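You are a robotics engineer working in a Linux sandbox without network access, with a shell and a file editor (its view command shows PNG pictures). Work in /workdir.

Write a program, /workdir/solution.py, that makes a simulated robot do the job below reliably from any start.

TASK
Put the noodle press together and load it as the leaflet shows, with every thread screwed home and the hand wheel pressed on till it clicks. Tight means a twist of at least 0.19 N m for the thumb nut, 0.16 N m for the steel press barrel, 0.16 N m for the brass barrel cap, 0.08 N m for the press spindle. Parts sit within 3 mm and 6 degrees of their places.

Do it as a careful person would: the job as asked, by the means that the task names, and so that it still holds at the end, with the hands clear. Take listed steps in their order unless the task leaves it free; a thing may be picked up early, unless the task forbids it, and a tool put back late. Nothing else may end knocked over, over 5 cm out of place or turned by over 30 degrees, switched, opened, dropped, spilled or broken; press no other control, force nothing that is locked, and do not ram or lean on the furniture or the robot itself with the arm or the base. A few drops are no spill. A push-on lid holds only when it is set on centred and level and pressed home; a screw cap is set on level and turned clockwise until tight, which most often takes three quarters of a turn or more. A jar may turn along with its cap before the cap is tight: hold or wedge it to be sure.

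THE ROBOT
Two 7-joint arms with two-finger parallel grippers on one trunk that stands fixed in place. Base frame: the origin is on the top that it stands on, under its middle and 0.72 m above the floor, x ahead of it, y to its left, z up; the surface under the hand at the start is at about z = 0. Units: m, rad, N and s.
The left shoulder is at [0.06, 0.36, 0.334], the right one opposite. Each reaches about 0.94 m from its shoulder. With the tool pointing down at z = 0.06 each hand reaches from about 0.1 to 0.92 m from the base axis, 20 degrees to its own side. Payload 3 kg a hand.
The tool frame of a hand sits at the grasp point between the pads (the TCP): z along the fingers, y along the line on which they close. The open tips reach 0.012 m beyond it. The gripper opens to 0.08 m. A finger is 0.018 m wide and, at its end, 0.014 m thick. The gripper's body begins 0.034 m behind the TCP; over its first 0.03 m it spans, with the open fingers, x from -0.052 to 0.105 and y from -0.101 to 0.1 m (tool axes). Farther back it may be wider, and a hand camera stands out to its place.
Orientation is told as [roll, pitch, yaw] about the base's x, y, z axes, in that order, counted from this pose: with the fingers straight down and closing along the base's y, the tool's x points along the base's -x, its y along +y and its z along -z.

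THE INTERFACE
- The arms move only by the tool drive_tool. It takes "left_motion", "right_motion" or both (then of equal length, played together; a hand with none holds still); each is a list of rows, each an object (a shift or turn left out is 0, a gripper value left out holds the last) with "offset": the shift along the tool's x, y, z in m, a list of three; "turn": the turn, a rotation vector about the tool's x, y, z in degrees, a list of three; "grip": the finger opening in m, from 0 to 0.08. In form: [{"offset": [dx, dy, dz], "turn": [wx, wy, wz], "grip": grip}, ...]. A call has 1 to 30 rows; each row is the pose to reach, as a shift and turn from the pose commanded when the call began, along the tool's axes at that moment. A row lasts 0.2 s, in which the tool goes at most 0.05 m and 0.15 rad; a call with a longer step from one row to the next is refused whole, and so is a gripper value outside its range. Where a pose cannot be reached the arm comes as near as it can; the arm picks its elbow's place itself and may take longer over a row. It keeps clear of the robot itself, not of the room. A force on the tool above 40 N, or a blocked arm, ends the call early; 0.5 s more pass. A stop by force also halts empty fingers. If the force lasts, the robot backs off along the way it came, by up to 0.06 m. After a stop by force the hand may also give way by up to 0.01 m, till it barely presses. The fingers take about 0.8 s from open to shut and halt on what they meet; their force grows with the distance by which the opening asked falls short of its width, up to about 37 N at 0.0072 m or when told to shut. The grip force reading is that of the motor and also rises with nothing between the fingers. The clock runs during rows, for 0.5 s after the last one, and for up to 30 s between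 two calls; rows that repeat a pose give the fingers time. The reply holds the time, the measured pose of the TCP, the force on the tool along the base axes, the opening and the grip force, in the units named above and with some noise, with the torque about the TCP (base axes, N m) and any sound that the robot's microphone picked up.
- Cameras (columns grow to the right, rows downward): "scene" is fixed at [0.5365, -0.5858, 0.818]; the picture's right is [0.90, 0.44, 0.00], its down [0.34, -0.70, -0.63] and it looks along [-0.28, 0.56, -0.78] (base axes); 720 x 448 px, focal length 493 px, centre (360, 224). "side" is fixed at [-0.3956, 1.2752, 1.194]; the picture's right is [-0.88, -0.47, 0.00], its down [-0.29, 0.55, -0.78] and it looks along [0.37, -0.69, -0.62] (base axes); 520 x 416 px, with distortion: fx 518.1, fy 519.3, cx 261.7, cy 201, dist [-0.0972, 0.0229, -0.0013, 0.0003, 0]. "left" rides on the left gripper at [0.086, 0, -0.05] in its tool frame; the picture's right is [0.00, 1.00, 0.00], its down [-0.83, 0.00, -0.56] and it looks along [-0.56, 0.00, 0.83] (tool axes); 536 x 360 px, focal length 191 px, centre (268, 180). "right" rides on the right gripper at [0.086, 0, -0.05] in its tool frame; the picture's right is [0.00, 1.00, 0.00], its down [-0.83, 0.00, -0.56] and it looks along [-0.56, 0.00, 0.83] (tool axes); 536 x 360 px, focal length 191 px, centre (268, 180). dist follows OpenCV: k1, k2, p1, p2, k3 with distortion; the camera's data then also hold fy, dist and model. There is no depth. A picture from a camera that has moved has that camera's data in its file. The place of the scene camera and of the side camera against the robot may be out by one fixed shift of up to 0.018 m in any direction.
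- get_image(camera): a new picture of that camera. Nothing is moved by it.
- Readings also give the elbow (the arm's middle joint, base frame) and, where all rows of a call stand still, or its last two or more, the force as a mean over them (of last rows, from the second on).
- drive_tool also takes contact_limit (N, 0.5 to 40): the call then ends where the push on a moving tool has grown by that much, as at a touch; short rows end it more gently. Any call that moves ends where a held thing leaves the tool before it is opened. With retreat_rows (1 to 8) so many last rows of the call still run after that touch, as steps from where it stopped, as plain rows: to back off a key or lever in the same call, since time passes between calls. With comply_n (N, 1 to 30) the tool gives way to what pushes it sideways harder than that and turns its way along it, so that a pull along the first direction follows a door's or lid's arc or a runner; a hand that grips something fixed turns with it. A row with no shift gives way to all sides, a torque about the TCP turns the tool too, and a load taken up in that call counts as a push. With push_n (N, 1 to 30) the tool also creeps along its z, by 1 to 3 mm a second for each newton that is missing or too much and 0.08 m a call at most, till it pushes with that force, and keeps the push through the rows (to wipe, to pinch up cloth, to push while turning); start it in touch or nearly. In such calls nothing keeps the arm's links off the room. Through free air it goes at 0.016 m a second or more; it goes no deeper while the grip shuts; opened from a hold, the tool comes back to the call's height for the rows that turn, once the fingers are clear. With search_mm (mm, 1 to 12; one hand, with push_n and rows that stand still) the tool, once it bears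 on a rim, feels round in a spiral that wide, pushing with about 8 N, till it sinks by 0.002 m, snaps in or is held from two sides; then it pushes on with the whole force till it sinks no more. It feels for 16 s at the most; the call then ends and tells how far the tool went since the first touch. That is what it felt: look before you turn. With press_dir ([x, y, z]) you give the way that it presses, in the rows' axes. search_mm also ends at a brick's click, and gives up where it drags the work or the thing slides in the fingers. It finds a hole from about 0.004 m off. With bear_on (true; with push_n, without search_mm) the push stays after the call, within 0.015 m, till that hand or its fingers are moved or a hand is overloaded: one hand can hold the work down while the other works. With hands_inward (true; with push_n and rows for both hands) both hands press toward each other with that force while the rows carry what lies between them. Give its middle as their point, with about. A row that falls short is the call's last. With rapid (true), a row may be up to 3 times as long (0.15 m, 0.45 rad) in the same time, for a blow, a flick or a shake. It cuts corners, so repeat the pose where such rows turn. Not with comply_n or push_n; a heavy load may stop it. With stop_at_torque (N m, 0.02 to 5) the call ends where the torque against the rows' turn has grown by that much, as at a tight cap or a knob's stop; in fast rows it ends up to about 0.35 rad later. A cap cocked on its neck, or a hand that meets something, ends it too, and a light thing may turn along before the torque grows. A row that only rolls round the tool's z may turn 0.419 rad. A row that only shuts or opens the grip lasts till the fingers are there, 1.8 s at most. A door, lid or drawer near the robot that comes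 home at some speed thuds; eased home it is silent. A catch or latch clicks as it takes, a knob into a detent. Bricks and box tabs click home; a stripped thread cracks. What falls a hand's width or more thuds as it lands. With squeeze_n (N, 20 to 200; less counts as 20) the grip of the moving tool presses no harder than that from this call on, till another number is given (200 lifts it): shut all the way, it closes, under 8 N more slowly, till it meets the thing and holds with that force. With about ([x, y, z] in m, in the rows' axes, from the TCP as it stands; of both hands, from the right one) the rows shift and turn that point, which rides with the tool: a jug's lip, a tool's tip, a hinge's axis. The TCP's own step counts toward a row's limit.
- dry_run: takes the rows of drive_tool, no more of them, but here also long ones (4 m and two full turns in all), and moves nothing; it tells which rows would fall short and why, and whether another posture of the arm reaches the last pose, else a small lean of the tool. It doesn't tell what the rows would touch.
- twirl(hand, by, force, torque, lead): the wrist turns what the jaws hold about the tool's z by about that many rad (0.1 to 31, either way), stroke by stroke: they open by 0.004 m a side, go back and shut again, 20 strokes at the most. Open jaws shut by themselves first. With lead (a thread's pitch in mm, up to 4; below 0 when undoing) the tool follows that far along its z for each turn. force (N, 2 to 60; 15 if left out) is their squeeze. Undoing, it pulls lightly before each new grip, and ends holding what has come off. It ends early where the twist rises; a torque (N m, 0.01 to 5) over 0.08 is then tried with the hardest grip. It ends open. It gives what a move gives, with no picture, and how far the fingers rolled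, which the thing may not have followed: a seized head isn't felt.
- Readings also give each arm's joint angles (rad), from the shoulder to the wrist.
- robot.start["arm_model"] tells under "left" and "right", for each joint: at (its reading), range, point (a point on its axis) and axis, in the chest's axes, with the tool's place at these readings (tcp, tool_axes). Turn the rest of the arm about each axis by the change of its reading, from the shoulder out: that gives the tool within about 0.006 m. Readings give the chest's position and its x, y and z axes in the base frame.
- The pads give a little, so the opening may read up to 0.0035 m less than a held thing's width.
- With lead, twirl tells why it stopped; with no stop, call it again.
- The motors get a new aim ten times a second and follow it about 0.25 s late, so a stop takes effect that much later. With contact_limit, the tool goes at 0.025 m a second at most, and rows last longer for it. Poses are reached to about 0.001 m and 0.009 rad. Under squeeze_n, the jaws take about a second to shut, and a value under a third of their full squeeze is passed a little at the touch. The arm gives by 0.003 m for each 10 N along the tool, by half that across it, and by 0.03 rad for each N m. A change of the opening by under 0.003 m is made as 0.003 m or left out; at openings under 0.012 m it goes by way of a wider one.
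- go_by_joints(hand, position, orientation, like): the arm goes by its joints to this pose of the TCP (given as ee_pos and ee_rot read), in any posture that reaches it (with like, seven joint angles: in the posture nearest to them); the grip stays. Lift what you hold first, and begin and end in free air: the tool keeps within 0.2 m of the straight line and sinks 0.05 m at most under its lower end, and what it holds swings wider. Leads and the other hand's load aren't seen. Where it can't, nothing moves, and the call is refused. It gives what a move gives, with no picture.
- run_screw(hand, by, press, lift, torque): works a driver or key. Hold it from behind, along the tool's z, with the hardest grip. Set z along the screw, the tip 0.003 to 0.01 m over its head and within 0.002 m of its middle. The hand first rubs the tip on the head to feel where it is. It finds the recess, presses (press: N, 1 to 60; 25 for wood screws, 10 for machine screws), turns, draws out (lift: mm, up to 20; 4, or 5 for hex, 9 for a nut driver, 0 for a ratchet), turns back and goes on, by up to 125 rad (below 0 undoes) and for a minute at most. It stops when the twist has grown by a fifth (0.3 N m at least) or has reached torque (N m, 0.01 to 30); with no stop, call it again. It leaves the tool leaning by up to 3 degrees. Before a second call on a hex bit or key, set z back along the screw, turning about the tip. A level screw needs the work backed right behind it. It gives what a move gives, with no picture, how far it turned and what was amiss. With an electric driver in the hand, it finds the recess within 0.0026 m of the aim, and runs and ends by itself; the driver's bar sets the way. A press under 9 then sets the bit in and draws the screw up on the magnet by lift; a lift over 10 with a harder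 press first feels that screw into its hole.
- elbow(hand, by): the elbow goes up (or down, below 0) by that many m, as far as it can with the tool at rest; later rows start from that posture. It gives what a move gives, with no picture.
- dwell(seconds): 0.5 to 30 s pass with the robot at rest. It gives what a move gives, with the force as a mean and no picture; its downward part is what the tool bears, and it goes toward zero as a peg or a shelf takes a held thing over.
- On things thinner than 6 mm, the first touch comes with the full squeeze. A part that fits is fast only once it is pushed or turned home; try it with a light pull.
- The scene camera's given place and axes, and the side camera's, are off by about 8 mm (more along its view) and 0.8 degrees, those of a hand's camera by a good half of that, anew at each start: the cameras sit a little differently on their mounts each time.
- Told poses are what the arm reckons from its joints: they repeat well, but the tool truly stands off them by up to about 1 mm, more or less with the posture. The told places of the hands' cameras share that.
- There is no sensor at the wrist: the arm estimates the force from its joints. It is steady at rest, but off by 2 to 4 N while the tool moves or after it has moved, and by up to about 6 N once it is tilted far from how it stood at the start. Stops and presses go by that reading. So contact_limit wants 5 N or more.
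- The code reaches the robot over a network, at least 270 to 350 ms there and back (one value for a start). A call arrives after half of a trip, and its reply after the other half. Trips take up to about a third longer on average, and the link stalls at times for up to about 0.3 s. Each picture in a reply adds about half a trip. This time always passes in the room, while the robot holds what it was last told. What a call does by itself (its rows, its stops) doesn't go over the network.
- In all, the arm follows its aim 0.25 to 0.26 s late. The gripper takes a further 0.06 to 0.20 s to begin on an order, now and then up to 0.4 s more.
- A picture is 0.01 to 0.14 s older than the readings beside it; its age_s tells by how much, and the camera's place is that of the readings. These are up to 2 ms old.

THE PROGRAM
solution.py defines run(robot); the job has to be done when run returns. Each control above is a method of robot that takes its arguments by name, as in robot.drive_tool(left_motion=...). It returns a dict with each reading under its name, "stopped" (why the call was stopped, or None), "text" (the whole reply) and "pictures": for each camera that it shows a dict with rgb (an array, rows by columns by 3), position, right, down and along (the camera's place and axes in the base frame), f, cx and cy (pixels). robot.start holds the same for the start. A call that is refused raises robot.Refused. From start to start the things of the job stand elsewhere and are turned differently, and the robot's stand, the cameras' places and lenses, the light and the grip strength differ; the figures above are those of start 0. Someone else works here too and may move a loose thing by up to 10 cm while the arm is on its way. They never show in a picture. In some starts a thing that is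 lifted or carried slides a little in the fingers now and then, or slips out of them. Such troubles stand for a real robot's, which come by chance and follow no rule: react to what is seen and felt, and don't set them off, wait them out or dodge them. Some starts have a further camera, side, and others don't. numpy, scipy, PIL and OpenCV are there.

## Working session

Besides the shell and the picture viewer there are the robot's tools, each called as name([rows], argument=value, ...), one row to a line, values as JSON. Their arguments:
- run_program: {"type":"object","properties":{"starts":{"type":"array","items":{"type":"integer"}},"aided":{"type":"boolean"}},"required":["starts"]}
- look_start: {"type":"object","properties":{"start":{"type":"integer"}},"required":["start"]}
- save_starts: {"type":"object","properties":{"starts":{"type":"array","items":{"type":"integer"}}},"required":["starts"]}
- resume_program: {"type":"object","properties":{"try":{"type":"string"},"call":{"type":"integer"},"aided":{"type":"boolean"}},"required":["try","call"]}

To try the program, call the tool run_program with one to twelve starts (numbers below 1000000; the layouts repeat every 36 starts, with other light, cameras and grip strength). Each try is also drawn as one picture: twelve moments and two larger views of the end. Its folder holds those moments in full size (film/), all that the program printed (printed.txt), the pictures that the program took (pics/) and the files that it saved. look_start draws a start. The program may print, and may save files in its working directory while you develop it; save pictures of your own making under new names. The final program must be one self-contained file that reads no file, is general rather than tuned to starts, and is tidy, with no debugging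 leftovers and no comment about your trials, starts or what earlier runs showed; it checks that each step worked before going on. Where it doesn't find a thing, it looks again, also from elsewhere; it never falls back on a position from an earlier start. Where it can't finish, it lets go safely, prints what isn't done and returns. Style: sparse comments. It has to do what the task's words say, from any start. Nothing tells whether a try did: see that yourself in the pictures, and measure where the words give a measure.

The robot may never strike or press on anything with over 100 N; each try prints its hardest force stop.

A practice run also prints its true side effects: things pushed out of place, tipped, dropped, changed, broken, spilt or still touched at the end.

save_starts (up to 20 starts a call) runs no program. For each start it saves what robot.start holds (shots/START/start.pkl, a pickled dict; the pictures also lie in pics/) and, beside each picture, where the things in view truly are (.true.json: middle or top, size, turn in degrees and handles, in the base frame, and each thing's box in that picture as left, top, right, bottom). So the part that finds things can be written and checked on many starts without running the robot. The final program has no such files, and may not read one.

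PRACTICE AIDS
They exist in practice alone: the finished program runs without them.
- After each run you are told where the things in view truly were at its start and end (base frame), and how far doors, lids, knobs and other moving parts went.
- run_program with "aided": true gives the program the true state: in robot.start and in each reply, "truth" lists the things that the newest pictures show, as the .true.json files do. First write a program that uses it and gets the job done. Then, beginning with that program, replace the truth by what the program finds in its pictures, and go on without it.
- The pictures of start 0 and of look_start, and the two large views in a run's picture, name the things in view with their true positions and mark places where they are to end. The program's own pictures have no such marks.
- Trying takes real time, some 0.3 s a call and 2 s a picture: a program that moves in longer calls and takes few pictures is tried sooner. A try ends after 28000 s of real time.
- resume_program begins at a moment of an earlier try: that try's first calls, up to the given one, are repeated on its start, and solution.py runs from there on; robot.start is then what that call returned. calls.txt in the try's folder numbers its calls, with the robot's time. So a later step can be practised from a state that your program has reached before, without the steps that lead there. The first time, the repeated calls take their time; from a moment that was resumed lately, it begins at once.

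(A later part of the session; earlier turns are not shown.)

```bash
cd /workdir && cat dev/vision.py dev/shapes.py
```

```text
class Lathe:
    """A turned solid from its outline of (radius, height) in mm; a single pair is only a drawn circle."""

    def __init__(self, *outline, at=(0, 0), smooth=()):
        self.outline, self.at = np.array(outline, float) / 1000, np.r_[at, 0] / 1000
        radius, height = self.outline.T
        self.low = self.at + [-radius.max(), -radius.max(), height.min()]
        self.high = self.at + [radius.max(), radius.max(), height.max()]
        self.section = np.zeros((int(np.ptp(height) / 2e-4) + 3, int(radius.max() / 2e-4) + 3), np.uint8)
        cv2.fillPoly(self.section, [np.round((self.outline - [0, height.min()]) / 2e-4 + [0, 1]).astype(np.int32)], 1)
        self.section = cv2.erode(self.section, np.ones((3, 3), np.uint8)) > 0
        points, tangents = [], []
        for i, (r, z) in enumerate(self.outline):
            if r > 0 and i not in smooth:
                a = np.linspace(0, 2 * np.pi, 4 * int(3 + r / 0.0019), endpoint=False)
                points.append(np.c_[r * np.cos(a), r * np.sin(a), 0 * a + z] + self.at)
                tangents.append(np.c_[-np.sin(a), np.cos(a), 0 * a])
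        self.creases = np.vstack(points), np.vstack(tangents)

    def inside(self, points):
        row = np.round((points[..., 2] - self.low[2]) / 2e-4 + 1).astype(int)
        column = np.round(np.hypot(points[..., 0] - self.at[0], points[..., 1] - self.at[1]) / 2e-4).astype(int)
        return self.section[row.clip(0, len(self.section) - 1), column.clip(0, self.section.shape[1] - 1)]

    def edges(self, eye):
        out, eye = [self.creases], eye - self.at
        for (r0, z0), (r1, z1) in zip(self.outline, self.outline[1:]):
            if z1 - z0 > 0.0025 and r0 > 0:
                cosine = (r0 + (r1 - r0) / (z1 - z0) * (eye[2] - z0)) / max(np.hypot(eye[0], eye[1]), 1e-6)
                for a in np.arctan2(eye[1], eye[0]) + np.arccos(cosine) * np.array([-1, 1]) if abs(cosine) < 1 else ():
                    out.append(stroke(self.at + [r0 * np.cos(a), r0 * np.sin(a), z0],
                                      self.at + [r1 * np.cos(a), r1 * np.sin(a), z1]))
        return [np.vstack(x) for x in zip(*out)]


class Block:
    """A box in mm from its half widths and heights, with a square hole of some half width from above."""

    def __init__(self, half, bottom, top, at=(0, 0), hole=0.0):
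        self.at, self.hole = np.r_[at, 0] / 1000, hole / 1000
        self.low = self.at + np.r_[-half[0], -half[1], bottom] / 1000
        self.high = self.at + np.r_[half[0], half[1], top] / 1000
        lines = []
        for size in [half] + [(hole, hole)] * bool(hole):
            corners = np.array([[1, 1, 0], [-1, 1, 0], [-1, -1, 0], [1, -1, 0]]) * np.r_[size, 0] / 1000 + self.at
            for a, b in zip(corners, np.roll(corners, 1, 0)):
                lines.append(stroke(a + self.high[2] * UP, b + self.high[2] * UP))
                if size is half:
                    lines.append(stroke(a + self.low[2] * UP, b + self.low[2] * UP))
                    lines.append(stroke(a + self.low[2] * UP, a + self.high[2] * UP))
        self.creases = [np.vstack(x) for x in zip(*lines)]

    def inside(self, points):
        within = ((points > self.low + 2e-4) & (points < self.high - 2e-4)).all(-1)
        return within & (abs(points - self.at)[..., :2].max(-1) > self.hole + 2e-4) if self.hole else within

    def edges(self, eye):
        return self.creases


class Ramp:
    """A sheet in mm that rises along x from its front edge."""

    def __init__(self, half, depth, top):
        self.low, self.high = np.array([0, -half, 0]) / 1000, np.array([depth, half, top]) / 1000
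        corners = np.array([[0, -half, 0], [0, half, 0], [depth, half, top], [depth, -half, top]]) / 1000
        self.creases = [np.vstack(x) for x in zip(*map(stroke, corners, np.roll(corners, 1, 0)))]

    def inside(self, points):
        return points[..., 2] < points[..., 0] * self.high[2] / self.high[0] - 5e-4

    def edges(self, eye):
        return self.creases


def stroke(a, b):
    count = int(np.linalg.norm(b - a) / 0.00243) + 1
    return a + (b - a) * (np.arange(count)[:, None] + 0.5) / count, np.tile(unit(b - a), (count, 1))


class Thing:
    """A shape at a pose; `free` holds the shifts and turns that a fit may give it, each as large as is likely."""

    def __init__(self, name, p, R=np.eye(3), shape=None):
        self.name, self.shape = name, shape or SHAPES[name]
        self.p, self.R = np.array(p, float), np.array(R, float)
        self.free = ON_TABLE if name in ANGULAR else ON_TABLE[:2]

    yaw = property(lambda self: np.arctan2(self.R[1, 0], self.R[0, 0]))
    axis = property(lambda self: self.R[:, 2])

    def at(self, local):
        return self.p + np.asarray(local, float) @ self.R.T

    def moved(self, twist):
        self.p = self.p + twist[:3]
        self.R = Rotation.from_rotvec(twist[3:]).as_matrix() @ self.R

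    def hides(self, points, eye):
        points, eye = (points - self.p) @ self.R, (eye - self.p) @ self.R
        length = np.linalg.norm(eye - points, axis=1)
        rays = (eye - points) / length[:, None] + 1e-12
        hidden = np.zeros(len(points), bool)
        for solid in self.shape:
            a, b = (solid.low - points) / rays, (solid.high - points) / rays
            enter, leave = np.minimum(a, b).max(1).clip(3e-4), np.minimum(np.maximum(a, b).min(1), length)
            hit = np.flatnonzero((leave > enter) & ~hidden)
            steps = np.linspace(enter[hit], leave[hit], 40, axis=1)
            hidden[hit] = solid.inside(points[hit, None] + steps[..., None] * rays[hit, None]).any(1)
        return hidden

    def visible(self, eye, others=(), framed=None):
        edges = [solid.edges((eye - self.p) @ self.R) for solid in self.shape]
        points, tangents = (np.vstack(x) for x in zip(*edges))
        points, tangents = self.at(points), tangents @ self.R.T
        keep = framed(points) if framed else np.ones(len(points), bool)
        for thing in (self, *others):
            keep[keep] = ~thing.hides(points[keep], eye)
        return points[keep], tangents[keep]

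    def outline(self, view, others=()):
        """Points on the edges that a view can see, with the edges' normals in the picture."""
        points, tangents = self.visible(view.eye, (*view.fingers, *others), view.shows)
        along = view.project(points + 1e-4 * tangents) - view.project(points)
        length = np.linalg.norm(along, axis=1)
        keep = length > 0.3e-4 * view.f / np.linalg.norm(points - view.eye, axis=1)
        return points[keep], (along[:, ::-1] * [-1, 1])[keep] / length[keep, None]


class Lens:
    """How a camera truly sits against its told place: a shift and a turn along the picture's axes."""

    def __init__(self):
        self.error = np.zeros(6)


class View:
    def __init__(self, picture, lens, mount=None, opening=0.08):
        self.rgb, self.lens = picture['rgb'], lens
        self.f, self.centre = picture['f'], np.array([picture['cx'], picture['cy']]) - 0.5
        self.told = np.array(picture['position'])
        self.told_axes = Rotation.from_matrix(np.stack([picture[k] for k in ('right', 'down', 'along')], 1)).as_matrix()
        self.fingers = ()
        if mount is not None:
            self.R = self.told_axes @ mount[1].T
            self.p = self.told - self.R @ mount[0]
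            self.fingers = (Thing('fingers', self.p, self.R, finger_shape(opening * 1000)),)
        self.soft = cv2.GaussianBlur(np.sqrt(self.rgb.astype(np.float32) + 12), (0, 0), 0.7)
        gx, gy = (cv2.Sobel(self.soft, cv2.CV_32F, *order, scale=1 / 8) for order in ((1, 0), (0, 1)))
        power = (gx * gx + gy * gy).sum(2)
        self.noise = max(float(np.sqrt(np.percentile(power, 30))), 0.015)
        scale = cv2.dilate(power, np.ones((3, 3), np.uint8)) + (3 * self.noise + 0.03) ** 2
        grain = np.dstack([(gx * gx - gy * gy).sum(2) / scale, 2 * (gx * gy).sum(2) / scale])
        self.grain = cv2.GaussianBlur(grain, (0, 0), 0.5)

    eye = property(lambda self: self.told + self.told_axes @ self.lens.error[:3])
    axes = property(lambda self: self.told_axes @ Rotation.from_rotvec(self.lens.error[3:]).as_matrix())

    def project(self, points):
        local = (points - self.eye) @ self.axes
        return self.centre + self.f * local[..., :2] / local[..., 2:].clip(1e-3)

    def shows(self, points, border=4):
        pixels = self.project(points)
        return ((pixels > border) & (pixels < np.array(self.rgb.shape[1::-1]) - 1 - border)).all(-1)

    def rays(self, pixels):
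        rays = np.concatenate([(pixels - self.centre) / self.f, np.ones_like(pixels[..., :1])], -1) @ self.axes.T
        return rays / np.linalg.norm(rays, axis=-1, keepdims=True)

    def sharpness(self, z):
        """For each pixel, how finely it shows a level plane; 0 on the fingers and at the picture's rim."""
        rows, columns = self.rgb.shape[:2]
        rays = self.rays(np.dstack(np.meshgrid(np.arange(3.5, columns, 8), np.arange(3.5, rows, 8))))
        fine = rays[..., 2].clip(None, 0) ** 4 * (0.3 / max(self.eye[2] - z, 0.1)) ** 2 / (rays @ self.axes[:, 2])
        fine = cv2.resize(fine.astype(np.float32), (columns, rows))
        for hand in self.fingers:
            for solid in hand.shape:
                cv2.fillConvexPoly(fine, cv2.convexHull(self.project(hand.at(solid.creases[0])).astype(np.int32)), 0)
        return cv2.erode(fine, np.ones((7, 7), np.uint8), borderValue=0)

    def pixel_size(self, point):
        return (point - self.eye) @ self.axes[:, 2] / self.f

    def lens_levers(self, points, lever):
        return -np.c_[lever @ self.told_axes, np.cross(points - self.eye, lever) @ self.axes]

    def offsets(self, points, normals, reach):
        """How far along each normal the picture's nearest clear edge lies, and how clear it is."""
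        steps = np.arange(-reach - 1.5, reach + 1.6, 0.5)
        pixels = self.project(points)[:, None] + steps[:, None] * normals[:, None]
        aside = (normals[:, ::-1] * [1, -1])[:, None]
        profile = sum(sample(self.soft, pixels + k * aside) for k in (-0.8, 0, 0.8)) / 3
        slope = np.linalg.norm(profile[:, 2:] - profile[:, :-2], axis=2)
        before, here, after, steps = slope[:, :-2], slope[:, 1:-1], slope[:, 2:], steps[2:-2]
        clear = here ** 2 / (here ** 2 + (3 * self.noise + 0.05) ** 2)
        worth = ((here >= before) & (here > after)) * clear * here ** 0.3 * np.exp(-0.7 * (steps / reach) ** 2)
        rows, best = np.arange(len(points)), worth.argmax(1)
        a, b, c = before[rows, best], here[rows, best], after[rows, best]
        offset = steps[best] + 0.25 * ((a - c) / np.minimum(a - 2 * b + c, -1e-6)).clip(-1, 1)
        return offset, clear[rows, best] * (worth[rows, best] > 0)


def sample(image, pixels):
    pixels = np.asarray(pixels, np.float32)
    flat = pixels.reshape(len(pixels), -1, 2)
    values = cv2.remap(image, flat, None, cv2.INTER_LINEAR, borderMode=cv2.BORDER_REPLICATE)
    return values.reshape(pixels.shape[:-1] + image.shape[2:])


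def finger_shape(opening):
    return [Block((11, half), low, high, at=(0, s * (opening / 2 + middle))) for s in (-1, 1)
            for half, middle, low, high in ((8, 7, -10, 13.5), (10, 14, -24, -10), (14, 15, -45, -24))]


def pulls(thing, view, others, reach):
    """For each edge point: its pull in pixels, its weight, and how the picture moves along the normal with it."""
    points, normals = thing.outline(view, others)
    if len(points) < 8:
        return None
    offset, weight = view.offsets(points, normals, reach)
    local = (points - view.eye) @ view.axes
    lever = np.c_[normals, -(normals * local[:, :2]).sum(1) / local[:, 2]] * view.f / local[:, 2:]
    return points, offset, weight, lever @ view.axes.T


def adjust(things, views, others=(), reaches=(3, 2, 1.5, 1.5), lenses=()):
    """Draws the things' edges onto those of the pictures, moving the things and the given lenses."""
    sizes = [len(thing.free) for thing in things] + [6] * len(lenses)
    slots = [slice(end - size, end) for size, end in zip(sizes, np.cumsum(sizes))]
    total = np.zeros(sum(sizes))
    for slot, lens in zip(slots[len(things):], lenses):
        total[slot] = lens.error / LENS_SPREAD
    for reach in reaches:
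        rows, wanted, weights = [], [], []
        for view in views:
            for thing, slot in zip(things, slots):
                found = pulls(thing, view, [x for x in others if x is not thing], reach)
                if found is None:
                    continue
                points, offset, weight, lever = found
                row = np.zeros((len(points), len(total)))
                row[:, slot] = np.c_[lever, np.cross(points - thing.p, lever)] @ thing.free.T
                if view.lens in lenses:
                    row[:, slots[len(things) + lenses.index(view.lens)]] = view.lens_levers(points, lever) * LENS_SPREAD
                rows.append(row), wanted.append(offset), weights.append(weight)
        if not rows:
            return
        rows, wanted, weights = np.vstack(rows), np.concatenate(wanted), np.concatenate(weights)
        step = np.zeros(len(total))
        for _ in range(6):
            weighted = rows.T * weights / (1 + ((rows @ step - wanted) / (0.3 * reach)) ** 2)
            step = np.linalg.solve(weighted @ rows + np.eye(len(total)), weighted @ wanted - total)
        total += step
        for thing, slot in zip(things, slots):
            thing.moved(step[slot] @ thing.free)
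        for slot, lens in zip(slots[len(things):], lenses):
            lens.error = total[slot] * LENS_SPREAD


def agreement(thing, views, others=(), shifts=np.zeros((1, 3)), most=400):
    """How well the pictures' edges run along the thing's, for each of some shifts of it: about 0 to 0.8."""
    total, count = np.zeros(len(shifts)), 0
    for view in views:
        points, normals = thing.outline(view, others)
        if len(points) < 8:
            continue
        keep = np.linspace(0, len(points) - 1, min(most, len(points))).astype(int)
        points, (nx, ny) = points[keep], normals[keep].T
        grain = sample(view.grain, view.project(points[:, None] + shifts))
        weight = len(normals) / view.pixel_size(thing.p)
        total += weight * np.einsum('nsk,nk->s', grain, np.c_[nx * nx - ny * ny, 2 * nx * ny]) / len(points)
        count += weight
    return total / max(count, 1e-9)


def grid(first, second, radius, step):
    a = np.arange(-int(radius / step), int(radius / step) + 1) * step
    u, v = (x.ravel() for x in np.meshgrid(a, a))
    keep = np.hypot(u, v) <= radius
    return u[keep, None] * first + v[keep, None] * second


def search(thing, views, radius, turns=(0.0,), others=()):
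    """Slides and turns a thing over the table to where it fits best; gives the agreement there."""
    step = max(1.2 * min(view.pixel_size(thing.p) for view in views), radius / 25)
    shifts = grid(*np.eye(3)[:2], radius, step)
    R, best = thing.R, (-1.0, 0, thing.R)
    for angle in turns:
        thing.R = turn(2, angle) @ R
        score = agreement(thing, views, others, shifts, 120)
        if score.max() > best[0]:
            best = score.max(), shifts[score.argmax()], thing.R
    thing.p, thing.R = thing.p + best[1], best[2]
    adjust([thing], views, others)
    return agreement(thing, views, others)[0]


ON_TABLE = np.array([[0.01, 0, 0, 0, 0, 0], [0, 0.01, 0, 0, 0, 0], [0, 0, 0, 0, 0, 0.2]])
LENS_SPREAD = np.array([0.004, 0.004, 0.005, 0.007, 0.007, 0.007])
ANGULAR = ('base', 'bridge', 'rack', 'leg', 'spindle', 'leaflet')
SPAN = 0.068
SHAPES = {
    'base': [Block((83, 50.5), 0, 10), Lathe((34.3, 10), (38.2, 10), (38.2, 13.2), (34.3, 13.2)),
             *(Block((11.3, 11.3), 10, 30, at=(x, 0), hole=7.3) for x in (-68, 68))],
    'leaflet': [Ramp(210, 218, 242)],
    'rack': [Block((75, 24), 0, 5), *(Block((13.8, 13.8), 5, 22, at=(x, 0), hole=9.1) for x in (-50, 0, 50))],
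    'dish': [Lathe((0, 0), (33, 0), (44, 16), (44, 22), (41, 22), (41, 16.3), (30.6, 4.3), (0, 4.3))],
    'leg': [Block((7, 7), 0, 63), Lathe((0, 63), (4, 63), (4, 85.5), (0, 85.5))],
    'bridge': [Lathe((18, 0), (32, 0), (32, 9), (25.5, 9), (25.5, 19.5), (22.7, 19.5), (22.7, 9), (18, 9)),
               *(Block((27, 13), 0, 9, at=(x, 0)) for x in (-56, 56)), *(Lathe((4.4, 9), at=(x, 0)) for x in (-68, 68))],
    'nut': [Lathe((3.8, 2.5), (13, 2.5), (13, 15), (3.8, 15), smooth=(0,))],
    'die': [Lathe((0, 0), (22, 0), (22, 7.5), (0, 7.5))],
    'ring': [Lathe((18.6, 0), (22, 0), (22, 7.5), (18.6, 7.5))],
    'barrel': [Lathe((18.5, 0), (29, 0), (29, 17.3), (22.6, 17.3), (22.6, 64), (19.9, 64), (18.5, 62.2), smooth=(0,))],
    'dough': [Lathe((0, 0), (16.9, 0), (16.9, 32.5), (0, 32.5))],
    'piston': [Lathe((0, 0), (18, 0), (18, 11.2), (7.9, 11.2), (7.9, 21.8), (0, 21.8))],
    'cap': [Lathe((6.3, 0), (27, 0), (27, 15.6), (11.9, 15.6), (11.9, 26), (7.1, 26), (6.3, 24.4), smooth=(0,))],
    'spindle': [Lathe((0, 0), (5.7, 0), (5.7, 36.3), (12.1, 36.3), (12.1, 47.8), (3.6, 47.8), (3.6, 59), (0, 59))],
    'wheel': [Lathe((0, 0), (26.3, 0), (26.3, 14.5), (8.2, 17), (0, 17))],
}
```

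```bash
cd /workdir && cat dev/find.py dev/x5.py dev/x5run.py dev/x6run.py
```

```text
def features(view):
    spots, marks = cv2.SIFT_create(1200, contrastThreshold=0.025).detectAndCompute(view.rgb.mean(2).astype(np.uint8), None)
    if len(spots) < 2:
        return np.zeros((2, 2)), np.zeros((2, 128))
    return np.array([spot.pt for spot in spots]) - 0.25, np.sqrt(marks / marks.sum(1, keepdims=True))


def meeting(a, b, here, there):
    """By how many pixels the rays of two views miss each other, and how far from the nearer camera that is."""
    first, second, base = a.rays(here), b.rays(there), b.eye - a.eye
    normal = np.cross(first, second)
    square = (normal ** 2).sum(1) + 1e-9
    depths = [(np.cross(base, ray) * normal).sum(1) / square for ray in (second, first)]
    return a.f * (normal @ base) / np.sqrt(square) / np.hypot(*depths), np.minimum(*depths)


def calibrate(views, lenses):
    """Finds how the cameras sit, from the spots that several views share."""
    pairs = []
    for (a, (here, first)), (b, (there, second)) in combinations([(view, features(view)) for view in views], 2):
        unlike = 1 - first @ second.T
        best, two = unlike.argmin(1), np.sort(unlike, 1)[:, :2]
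        keep = (unlike.argmin(0)[best] == np.arange(len(best))) & (two[:, 0] < 0.65 * two[:, 1])
        here, there = here[keep], there[best[keep]]
        miss, depth = meeting(a, b, here, there)
        keep = (abs(miss) < 20) & (depth > 0.12) & (np.linalg.norm(here - there, axis=1) > 3)
        pairs.append((a, b, here[keep], there[keep]))

    def misses(errors):
        for lens, error in zip(lenses, errors.reshape(-1, 6)):
            lens.error = error * LENS_SPREAD
        return np.concatenate([meeting(*pair)[0] for pair in pairs])

    errors = np.zeros(6 * len(lenses))
    for scale in (8, 4, 2, 1, 0.6, 0.6):
        miss, step = misses(errors), 0 * errors
        slope = np.stack([misses(errors + 1e-3 * e) - miss for e in np.eye(len(errors))], 1) / 1e-3
        for _ in range(5):
            weighted = slope.T / (scale ** 2 + (miss + slope @ step) ** 2)
            step = -np.linalg.solve(weighted @ slope + np.eye(len(errors)), weighted @ miss + errors)
        errors += step
    misses(errors)


class Chart:
    """What several views show of a part of the table, on a grid."""
    CELL, SLICE, BORDER = 0.002, 0.0037, 110

    def __init__(self, views, low, high):
        self.views, self.low = views, np.array(low[:2], float)
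        self.shape = tuple(int(n) for n in (np.array(high[:2]) - self.low) / self.CELL)
        self.fields = {}

    def flat(self, view, image, z):
        """A view's image as it would lie on the level plane at some height."""
        plane = np.array([[0, self.CELL, self.low[0]], [self.CELL, 0, self.low[1]], [0, 0, z]]) - np.outer(view.eye, [0, 0, 1])
        camera = np.array([[view.f, 0, view.centre[0]], [0, view.f, view.centre[1]], [0, 0, 1]])
        return cv2.warpPerspective(image, camera @ view.axes.T @ plane, self.shape[::-1], flags=cv2.INTER_LINEAR | cv2.WARP_INVERSE_MAP)

    def field(self, level):
        """The edges that the views agree on at one height, as doubled angles."""
        if level not in self.fields:
            total, weights = np.zeros(self.shape, np.complex64), np.full(self.shape, 0.3, np.float32)
            for view in self.views:
                z = level * self.SLICE
                soft, weight = self.flat(view, view.soft, z), self.flat(view, view.sharpness(z), z)
                gy, gx = (cv2.Sobel(soft, cv2.CV_32F, *order) for order in ((1, 0), (0, 1)))
                add = np.ones((1, 3))
                way = cv2.transform(gx * gx - gy * gy, add) + 2j * cv2.transform(gx * gy, add)
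                total += way * (weight * self.flat(view, np.hypot(*view.grain.T).T.copy(), z) / (abs(way) + 1e-6))
                weights += weight
            self.fields[level] = np.pad(cv2.GaussianBlur((total / weights).view(np.float32).reshape(*self.shape, 2), (0, 0), 0.6),
                                        ((self.BORDER,) * 2,) * 2 + ((0, 0),))
        return self.fields[level]

    def votes(self, thing, turns, stride):
        """How well a thing fits at each place of the grid, and at which of some turns."""
        points, tangents = [], []
        for a in np.arange(6) * np.pi / 3:
            p, t = thing.visible(thing.p + [0.2 * np.cos(a), 0.2 * np.sin(a), 0.3])
            keep = (abs(t[:, 2]) < 0.8) & (p[:, 2] < 0.07) & (p[:, 2] < 0.03 if thing.name == 'leaflet' else True)
            points.append(p[keep] - thing.p * [1, 1, 0]), tangents.append(t[keep])
        picked = np.random.default_rng(0).permutation(sum(map(len, points)))[:140]
        points, tangents = np.vstack(points)[picked], np.vstack(tangents)[picked]
        best = which = np.full(np.zeros(self.shape)[::stride, ::stride].shape, -1.0, np.float32)
        for angle in turns:
            cells = np.round(points @ turn(2, angle).T / [self.CELL, self.CELL, self.SLICE]).astype(int) + [self.BORDER, self.BORDER, 0]
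            double = 2 * (np.arctan2(tangents[:, 1], tangents[:, 0]) + angle) + np.pi
            score = 0 * best
            for (i, j, level), c, s in zip(cells, np.cos(double).tolist(), np.sin(double).tolist()):
                patch = self.field(level)[i:i + self.shape[0]:stride, j:j + self.shape[1]:stride]
                score += c * patch[..., 0] + s * patch[..., 1]
            which, best = np.where(score > best, angle, which), np.maximum(score, best)
        return best / len(points), which

    def candidates(self, thing, turns, count):
        stride = 2 if len(turns) > 1 else 1
        score, angle = self.votes(thing, turns, stride)
        peaks = np.argwhere((score == cv2.dilate(score, np.ones((16 // stride + 1,) * 2, np.uint8))) & (score > 0.06))
        for i, j in sorted(peaks, key=lambda peak: -score[tuple(peak)])[:count]:
            found = Thing(thing.name, np.r_[self.low + self.CELL * stride * np.array([i, j]), thing.p[2]], turn(2, angle[i, j]) @ thing.R)
            found.vote = score[i, j]
            yield found

import pickle, time, os
np.set_printoptions(precision=1,suppress=True,linewidth=170)
def extra(r):
    return [l for l in r['text'].split('\n') if l and not l.startswith(('left_','right_','t:','chest','left joints','right joints','stops so far','stopped'))]
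def cloud(t):
    return t.at(np.vstack([s.creases[0] for s in t.shape]))
def blocks_of(t):
    return [prism(t.at(s.creases[0]),t.yaw) for s in t.shape]
def box(c,h,top): return prism([[c[0]+a*h[0],c[1]+b*h[1],top] for a in(-1,1) for b in(-1,1)])
GRIP={'dish':(.0285,.003),'leg':(.057,.014),'bridge':(.0145,.064),'nut':(.0145,.026),'die':(.0145,.044),'ring':(.0145,.044),'barrel':(.052,.045),'dough':(.034,.034),'piston':(.0265,.016),'cap':(.0145,.054),'wheel':(.0145,.053),'spindle':(0,.024)}
class Bot:
    def __init__(s,robot,state=None):
        s.robot=robot; s.last=robot.start; s.arms=[Arm(s,h) for h in('left','right')]; s.shots=[]; s.n=0
        s.lens={h:Lens() for h in('left','right')}
        s.lens['right'].error=np.array([8.51,.09,.33,10.94,6.39,-8.09,-4.5])/1000; s.lens['left'].error=np.array([.52,3.12,8.63,-.37,-.58,3.92,-4.7])/1000
        st=pickle.load(open('/workdir/shots/0/start.pkl','rb')); s.mount={}
        for h in s.lens:
            pic=st['pictures'][h]; R=Rotation.from_euler('xyz',st[h+'_ee_rot']).as_matrix()@DOWN
            s.mount[h]=R.T@(pic['position']-st[h+'_ee_pos']), R.T@Rotation.from_matrix(np.stack([pic[k] for k in('right','down','along')],1)).as_matrix()
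        T=lambda n,x,y,z=0,yaw=0: Thing(n,[x,y,z],turn(2,np.radians(yaw)))
        s.th={'base':T('base',.316,.0503,0,90),'rack':T('rack',.416,.185,0,-91),'leg':T('leg',.417,.235,.005,-91),'leg2':T('leg',.416,.185,.005,-91),'dish':T('dish',.257,.207),'bridge':T('bridge',.131,.044,0,65),'die':T('die',.132,.192),'ring':T('ring',.177,-.137),'dough':T('dough',.09,-.206),'piston':T('piston',.411,-.071),'nut':T('nut',.377,.338),'nut2':T('nut',.353,.281),'barrel':T('barrel',.35,-.34),'cap':T('cap',.285,-.158),'wheel':T('wheel',.41,-.235),'spindle':Thing('spindle',[.250,.3315,.0052],turn(2,np.radians(168))@turn(1,np.radians(80)))}
        lf=box([0.63,0.027],(0.13,0.22),0.245)
        s.room=[np.vstack([lf,[-0.74,0,0.67,-0.74*0.495]]),box([0.62,0.71],(0.14,0.22),0.245),box([0.357,0.52],(0.03,0.07),0.09),box([-0.03,0],(0.082,0.03),0.1),box([-0.01,0],(0.045,0.045),0.055),np.array([[-1,0,0,-0.73]])]
        s.active=None; s.placed=[]
        if state:
            d=pickle.load(open(state,'rb'))
            for k,(p,R) in d['th'].items(): s.th[k].p,s.th[k].R=p,R
            s.active=next(a for a in s.arms if a.side==d['active']); s.placed=d['placed']; s.n=d['n']
    def save(s,tag):
        pickle.dump(dict(th={k:(t.p,t.R) for k,t in s.th.items()},active=s.active and s.active.side,placed=s.placed,n=s.n),open(f'state_{tag}.pkl','wb')); print('== saved',tag,'call',s.n,'t',s.last['t'])
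        pickle.dump(s.shots,open('shots.pkl','wb'))
    def call(s,name,**k):
        s.n+=1
        try: r=getattr(s.robot,name)(**k)
        except s.robot.Refused as e:
            print('   refused',name,e); raise
        s.last=r
        if extra(r) or r['stopped']: print('   ',name,(r['stopped'] or '')[:100],extra(r))
        return r
    def ask(s,name,**k):
        s.n+=1
        try: r=getattr(s.robot,name)(**k)
        except s.robot.Refused as e:
            print('   refused',name,e); raise
        if 'every row is in reach' not in r['text']: print('   dry',r['text'][:400].replace('\n',' | '))
        return r['text']
    def look(s,a,tag):
        pic=s.robot.get_image(camera=a.side)['pictures'][a.side]; s.n+=1
        s.shots.append(dict(tag=tag,cam=a.side,pic=pic,last={k:v for k,v in s.last.items() if k!='pictures'}))
        return View(pic,s.lens[a.side],s.mount[a.side],a.opening)
    def blocks(s,skip=()):
        return s.room+[b for k,t in s.th.items() if k not in skip for b in blocks_of(t)]
    def use(s,a):
        if s.active is not a and not a.twin.travel(PARKED,s.blocks()+[FLOOR]): raise RuntimeError('park')
        s.active=a
    def rank(s,a,options,blocks,opening):
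        out=[]
        for poses,extra in options:
            gap=min(hand_gap(p,R,blocks,hand_balls(opening)) for p,R in poses)
            if gap<0.0005: continue
            q,c=a.posture(poses,blocks)
            if q is not None: out.append((c+0.25*abs(q-a.q).max()*(a is s.active)+extra+3*max(0,1-gap/0.02)**2,poses,q))
        return sorted(out,key=lambda x:x[0])
    def go(s,a,opts,blocks,allblocks,opening,grip=None):
        for cost,poses,q in s.rank(a,opts,blocks,opening)[:6]:
            if a.travel(q,allblocks+[FLOOR],poses[1:],grip):
                print('   at cost %.1f q'%cost,np.round(q,2).tolist(),'got',np.round(a.q,2).tolist(),'off',(a.p-poses[0][0])*1000,'t',s.last['t']); return poses
        raise RuntimeError('no way')
    def grasps(s,t,tilts):
        h,w=GRIP[t.name]
        if t.name=='spindle':
            yaw=np.arctan2(t.axis[1],t.axis[0])
            for tilt in tilts:
                R=down(yaw+np.pi*(tilt<0))@turn(1,abs(tilt)); p=t.at([0,0,.042]); p[2]=0.0025+0.0135*np.cos(tilt)+0.011*abs(np.sin(tilt)); yield p,R
            return
        for yaw in {'leg':t.yaw+np.arange(4)*np.pi/2,'bridge':t.yaw+np.arange(2)*np.pi}.get(t.name,ALL):
            for tilt in tilts:
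                R=down(yaw)@turn(1,tilt); p=t.p+max(h,0.0025+0.012*np.cos(tilt)+0.009*abs(np.sin(tilt)))*UP
                yield p+R[:,1]*0.0425*(t.name=='dish'),R
    def pick(s,key,a,close=None,tilts=(0,)):
        t=s.th[key]; s.use(a); h,w=GRIP[t.name]; op=min(0.08,w+0.02)
        poses=s.go(a,[([(p+0.05*UP,R),(p,R)],0) for p,R in s.grasps(t,tilts)],s.blocks([key]),s.blocks(),op,op)
        a.line(grip=op,rest=2); v=s.look(a,'pre '+key); p0=t.p.copy(); R=poses[0][1]; yaw0=t.yaw
        sc=search(t,[v],0.012 if key=='spindle' else 0.004,np.arange(-.4,.41,.05) if key=='spindle' else (0,),others=[x for x in s.th.values() if x is not t and np.linalg.norm(x.p-t.p)<0.1])
        D=turn(2,t.yaw-yaw0); R=D@R; p=D@(poses[1][0]-p0)+t.p
        print('pick',key,a.side,'score %.2f'%sc,t.p*1000,'yaw %.0f'%np.degrees(np.arctan2(-R[1,0],-R[0,0])))
        a.line(p+0.02*UP,R); a.line(p,R,contact_limit=10,rest=1)
        if callable(close): close(a)
        else: a.grip(**(close or dict(opening=0.0,squeeze_n=200)))
        print('   gripped %.1f force'%(a.opening*1000),a.reading('gripper_force'),a.force,(a.p-p)*1000)
        a.hp,a.hR=a.R.T@(t.p-a.p),a.R.T@t.R; a.hp[1]=a.hp[1] if t.name=='dish' else 0
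        c=(cloud(t)-a.p)@a.R; c=c[::max(1,len(c)//40)]; a.load=np.c_[c,np.full(len(c),0.001)]
        a.line(a.p+(0.045 if t.name=='leg' else 0.035)*UP,speed=0.1)
    def hover(s,key,a,goal,Rs,above,refs=('base',),pitch=0.005):
        t=s.th[key]; opts=[([(goal-R@a.hp+above*UP,R),(goal-R@a.hp,R)],0) for R in Rs]
        poses=s.go(a,opts,s.blocks([key,'base']+s.placed*(key!='spindle')),s.blocks([key]),a.opening+0.01)
        a.line(*poses[0],rest=2); v=s.look(a,'hold '+key)
        t.p,t.R=v.p+v.R@a.hp,v.R@a.hR; x,y,z=v.R.T; O=np.zeros(3)
        t.free=np.array([np.r_[x*.002,O],np.r_[y*.0005,O],np.r_[z*.0005,O],np.r_[O,y*pitch]]+[np.r_[O,z*.02]]*(t.name=='bridge')+[np.r_[O,x*.02]]*(t.name=='dish'))
        oc=[s.th[k] for k in s.placed]; sh=grid(x,z,0.003,0.0005); t.p=t.p+sh[agreement(t,[v],oc,sh).argmax()]*(key=='spindle'); adjust([t],[v],oc)
        hp,hR=v.R.T@(t.p-v.p),v.R.T@t.R
        print('   held: score %.2f'%agreement(t,[v],oc)[0],'shift',(hp-a.hp)*1000,'turn',Rotation.from_matrix(hR@a.hR.T).as_rotvec(degrees=True),'opening %.1f'%(a.opening*1000),'yaw %.0f'%np.degrees(np.arctan2(-v.R[1,0],-v.R[0,0])))
        a.hp,a.hR=hp,hR
        for k in refs:
            r=s.th[k]; c=Thing(r.name,r.p,r.R); adjust([c],[v],[t]+[x for x in oc if x is not r]); print('   ref',k,'score %.2f'%agreement(c,[v],[t]+[x for x in oc if x is not r])[0],(c.p-r.p)*1000,'%.1f'%np.degrees(c.yaw-r.yaw))
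        return poses[0][1]
    def lower(s,a,goal,R,start,limit=7,deeper=0.002):
        p=goal-R@a.hp; a.line(p+start*UP,R,speed=0.06,rest=2); f0=a.force
        ok=a.line(p-deeper*UP,R,contact_limit=limit,rest=2); s.report(a,goal,'lowered %s'%ok,f0)
    def report(s,a,goal,tag,f0=0):
        print('   ',tag,'part at',(a.p+a.R@a.hp-[*goal[:2],0])*1000,'force',a.force-f0,'torque',np.round(a.reading('torque'),2).tolist(),'open %.1f'%(a.opening*1000),'q7 %.2f'%a.q[6],'t',s.last['t'])
    def release(s,key,a,z=None,wider=0.012,rise=0.045):
        t=s.th[key]; t.p,t.R=a.p+a.R@a.hp,a.R@a.hR
        if z is not None: t.p[2]=z
        a.grip(min(0.08,a.opening+wider)); a.load=np.zeros((0,4)); a.line(a.p+rise*UP,speed=0.12,rest=2)
        s.check(key,a)
    def check(s,key,a):
        t=s.th[key]; v=s.look(a,'after '+key); oc=[s.th[k] for k in s.placed if k!=key]
        t.R=np.eye(3) if key=='spindle' else turn(2,t.yaw); t.free=np.vstack([ON_TABLE*[[.1],[.1],[.1]],[0,0,.005,0,0,0]]); sh=np.arange(-12,6,.5)[:,None]*UP/1000
        t.p=t.p+sh[agreement(t,[v],oc,sh).argmax()]; adjust([t],[v],oc)
        print('   after: score %.2f'%agreement(t,[v],oc)[0],(t.p-s.th['base'].p)*1000,'yaw %.1f'%np.degrees(t.yaw))
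        print('   truth',[(x['name'],x['centre'],x['tilt'],x['yaw']) for x in s.last.get('truth',[]) if x['centre'][2]>0.1 and x['name']!='leaflet'])
        if key not in s.placed: s.placed.append(key)
    def twirl(s,a,g,torque,lead,n=4,force=15):
        for i in range(n):
            r=s.call('twirl',hand=a.side,by=31,force=force,torque=torque,lead=lead); s.report(a,g,'twirl')
            if r['stopped']: break
FLOOR=np.array([[0,0,1,0.0]])
ALL=np.arange(24)*np.pi/12
DOWNS=[down(y) for y in ALL]
def upright(a,yaws=ALL):
    return [turn(2,y)@a.hR.T for y in yaws]
def run(robot):
    b=Bot(robot,'/workdir/runs/013_start0/state_cap.pkl'); L,Rr=b.arms; B=b.th['base']; b.n=284
    b.th['ring'].p=np.array([.178,-.138,0]); b.placed.remove('ring')
    k='spindle'; t=b.th[k]; a=L; b.pick(k,a,tilts=(-0.7,-0.75,-0.8)); z=a.p[2]-0.035; opts=[]; bl=b.blocks([k])
    for xy in ((0.3,-0.12),(0.2,0.0),(0.33,-0.2),(0.2,0.1)):
        for y in ALL:
            p=np.r_[xy,z]; R=turn(2,y)@a.R; c=Thing(k,p+R@a.hp,R@a.hR); second=b.rank(Rr,[([(p2+.05*UP,R2),(p2,R2)],0) for p2,R2 in b.grasps(c,(0.75,))],bl,0.045)
            if second: opts.append(([(p+0.04*UP,R),(p,R)],second[0][0]))
    p,R=b.go(a,opts,bl,bl,0.04)[1]; a.line(p+0.005*UP,R); a.line(p,R,contact_limit=6,rest=1)
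    t.p,t.R=a.p+a.R@a.hp,a.R@a.hR; a.grip(0.045); a.load=np.zeros((0,4)); a.line(a.p+0.05*UP); b.save('relay')
    a=Rr; b.pick(k,a,tilts=(0.75,)); g=b.th['cap'].at([0,0,0.0203]); g[:2]=B.p[:2]
    R=b.hover(k,a,g,upright(a),0.035,refs=('cap',),pitch=0.03)
    ax=R@a.hR[:,2]; R=lean(ax*[-1,-1,0],np.arccos(ax[2]))@R if ax[2]<0.99999 else R
    c=Thing('cap',b.th['cap'].p); v=b.look(a,'again'); adjust([c],[v],[t]); g[:2]=c.p[:2]
    d=unit(R[:,2]*[1,1,0])
    for off in (0,1.5,-1.5,3,-3,4.5):
        a.line(a.p+0.003*UP); b.lower(a,g+d*off/1000,R,0.009,5,0.001); b.look(a,'in')
        if (a.p+a.R@a.hp)[2]<0.1635: break
    b.save('spindle_in')
    a.grip(a.opening+0.012); b.look(a,'in2'); t.p,t.R=a.p+a.R@a.hp,a.R@a.hR; a.load=np.zeros((0,4)); a.line(a.p-0.05*a.R[:,2],speed=0.08,rest=2); b.check(k,a); b.save(k)
    t.p=np.r_[c.p[:2],0.1605]; t.R=np.eye(3); p=t.p+0.046*UP
    p,R=b.go(a,[([(p+0.04*UP,R),(p,R)],0) for R in DOWNS],b.blocks([k]),b.blocks(),0.045,0.045)[1]
    a.line(rest=2); b.check(k,a); a.line(p,R,speed=0.06,rest=2); b.look(a,'at spindle'); a.hp=np.array([0,0,0.046]); g=t.p.copy()
    for i in range(8):
        r=b.call('twirl',hand=a.side,by=31,force=12,torque=0.13,lead=2.0); b.report(a,g,'twirl')
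        z=a.p[2]; a.grip(0.045); a.line(a.p+0.03*UP,rest=2); t.p[2]=z-0.046; b.check(k,a)
        if 'nothing' in (r['stopped'] or ''): return
        if r['stopped']: break
        a.line(np.r_[p[:2],t.p[2]+0.046],speed=0.06)
    b.save('spindle_home'); z=t.p[2]
    k='wheel'; b.pick(k,a); g=np.r_[p[:2],z+0.0478]; R=b.hover(k,a,g,DOWNS,0.035,refs=('cap','spindle'))
    b.lower(a,g,R,0.016,5); b.look(a,'wheel on'); b.save('wheel_on')
    for n in (8,15,22,30):
        r=b.call('drive_tool',right_motion=[{}]*10,push_n=n); b.report(a,g,'push %d'%n)
    b.look(a,'pressed'); b.release(k,a); b.save(k)
def run(robot):
    b=Bot(robot); L,Rr=b.arms; rng=np.random.default_rng(int(abs(L.p).sum()*1e5))
    room=[np.array([[0,0,1,0.11]]),np.array([[0,0,1,0.25],[-0.74,0,0.67,-0.74*0.43]]),np.array([[-1,0,0,-0.78]])]
    pickle.dump({k:v for k,v in robot.start.items()},open('start.pkl','wb'))
    for a in b.arms: a.line(np.r_[min(a.p[0],0.58),a.p[1],0.37] if a.p[0]>0.58 and a.p[2]>0.29 else np.r_[a.p[:2],0.37])
    order=sorted(b.arms,key=lambda a:-a.outward*a.p[1])
    for a in order: print('park',a.side,a.travel(PARKED,room),a.p*1000,np.round(a.q,2).tolist())
    for a in b.arms:
        for q1,r,z,flip,tilt in((-0.9,.36,.24,0,.45),(-0.1,.36,.24,0,.45),(0.7,.36,.24,0,.45),(1.3,.36,.24,0,.45),(1.1,.42,.24,1,0),(0.6,.46,.26,1,0),(-0.2,.42,.26,1,0),(-0.9,.42,.24,.5,0.2)):
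            az=-a.outward*q1; p=a.shoulder*[1,1,0]+[r*np.cos(az),r*np.sin(az),z]; R=down(az-a.outward*flip*3.0)@turn(1,tilt)
            q,c=a.posture([(p,R)],room); ok=q is not None and a.travel(q,room)
            print(a.side,q1,flip,ok,'%.1f'%c,None if q is None else np.round(q,2).tolist(),np.round(a.q,2).tolist(),(a.p-p)*1000,b.last['t'])
            if ok: a.line(rest=1); b.look(a,'survey')
        print('park',a.travel(PARKED,room))
    b.save('survey'); data=[]; t0=time.time()
    for a in b.arms:
        n=0
        while n<30:
            own=rng.random()<0.5; c=(a if own else a.twin).shoulder; ang=rng.uniform(-2,2); r=rng.uniform(0.12,0.32)
            p=np.array([c[0]+r*np.cos(ang),c[1]+r*np.sin(ang),rng.choice([0.016,0.03,0.06,0.1,0.18])]); R=down(rng.uniform(-3.14,3.14))@turn(1,rng.choice([0,0,.3,-.3,.6,.8]))
            poses=[(p+0.05*UP,R),(p,R)]; q,cost=a.posture(poses,[])
            if q is None: continue
            legs=next(a.routes(q,[FLOOR]),None)
            if legs is None: continue
            P=sum(legs,[])+poses[1:]; picked=[P[i] for i in np.unique(np.linspace(0,len(P)-1,30).round().astype(int))]; n+=1
            try: txt=robot.dry_run(**{a.side+'_motion':a.rows(picked)})['text']
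            except robot.Refused as e: txt='refused '+str(e)
            data.append(dict(side=a.side,own=own,q=q,cost=cost,poses=picked,text=txt,twin=a.twin.q))
    pickle.dump(data,open('dry.pkl','wb')); print('dry real s',time.time()-t0)
```

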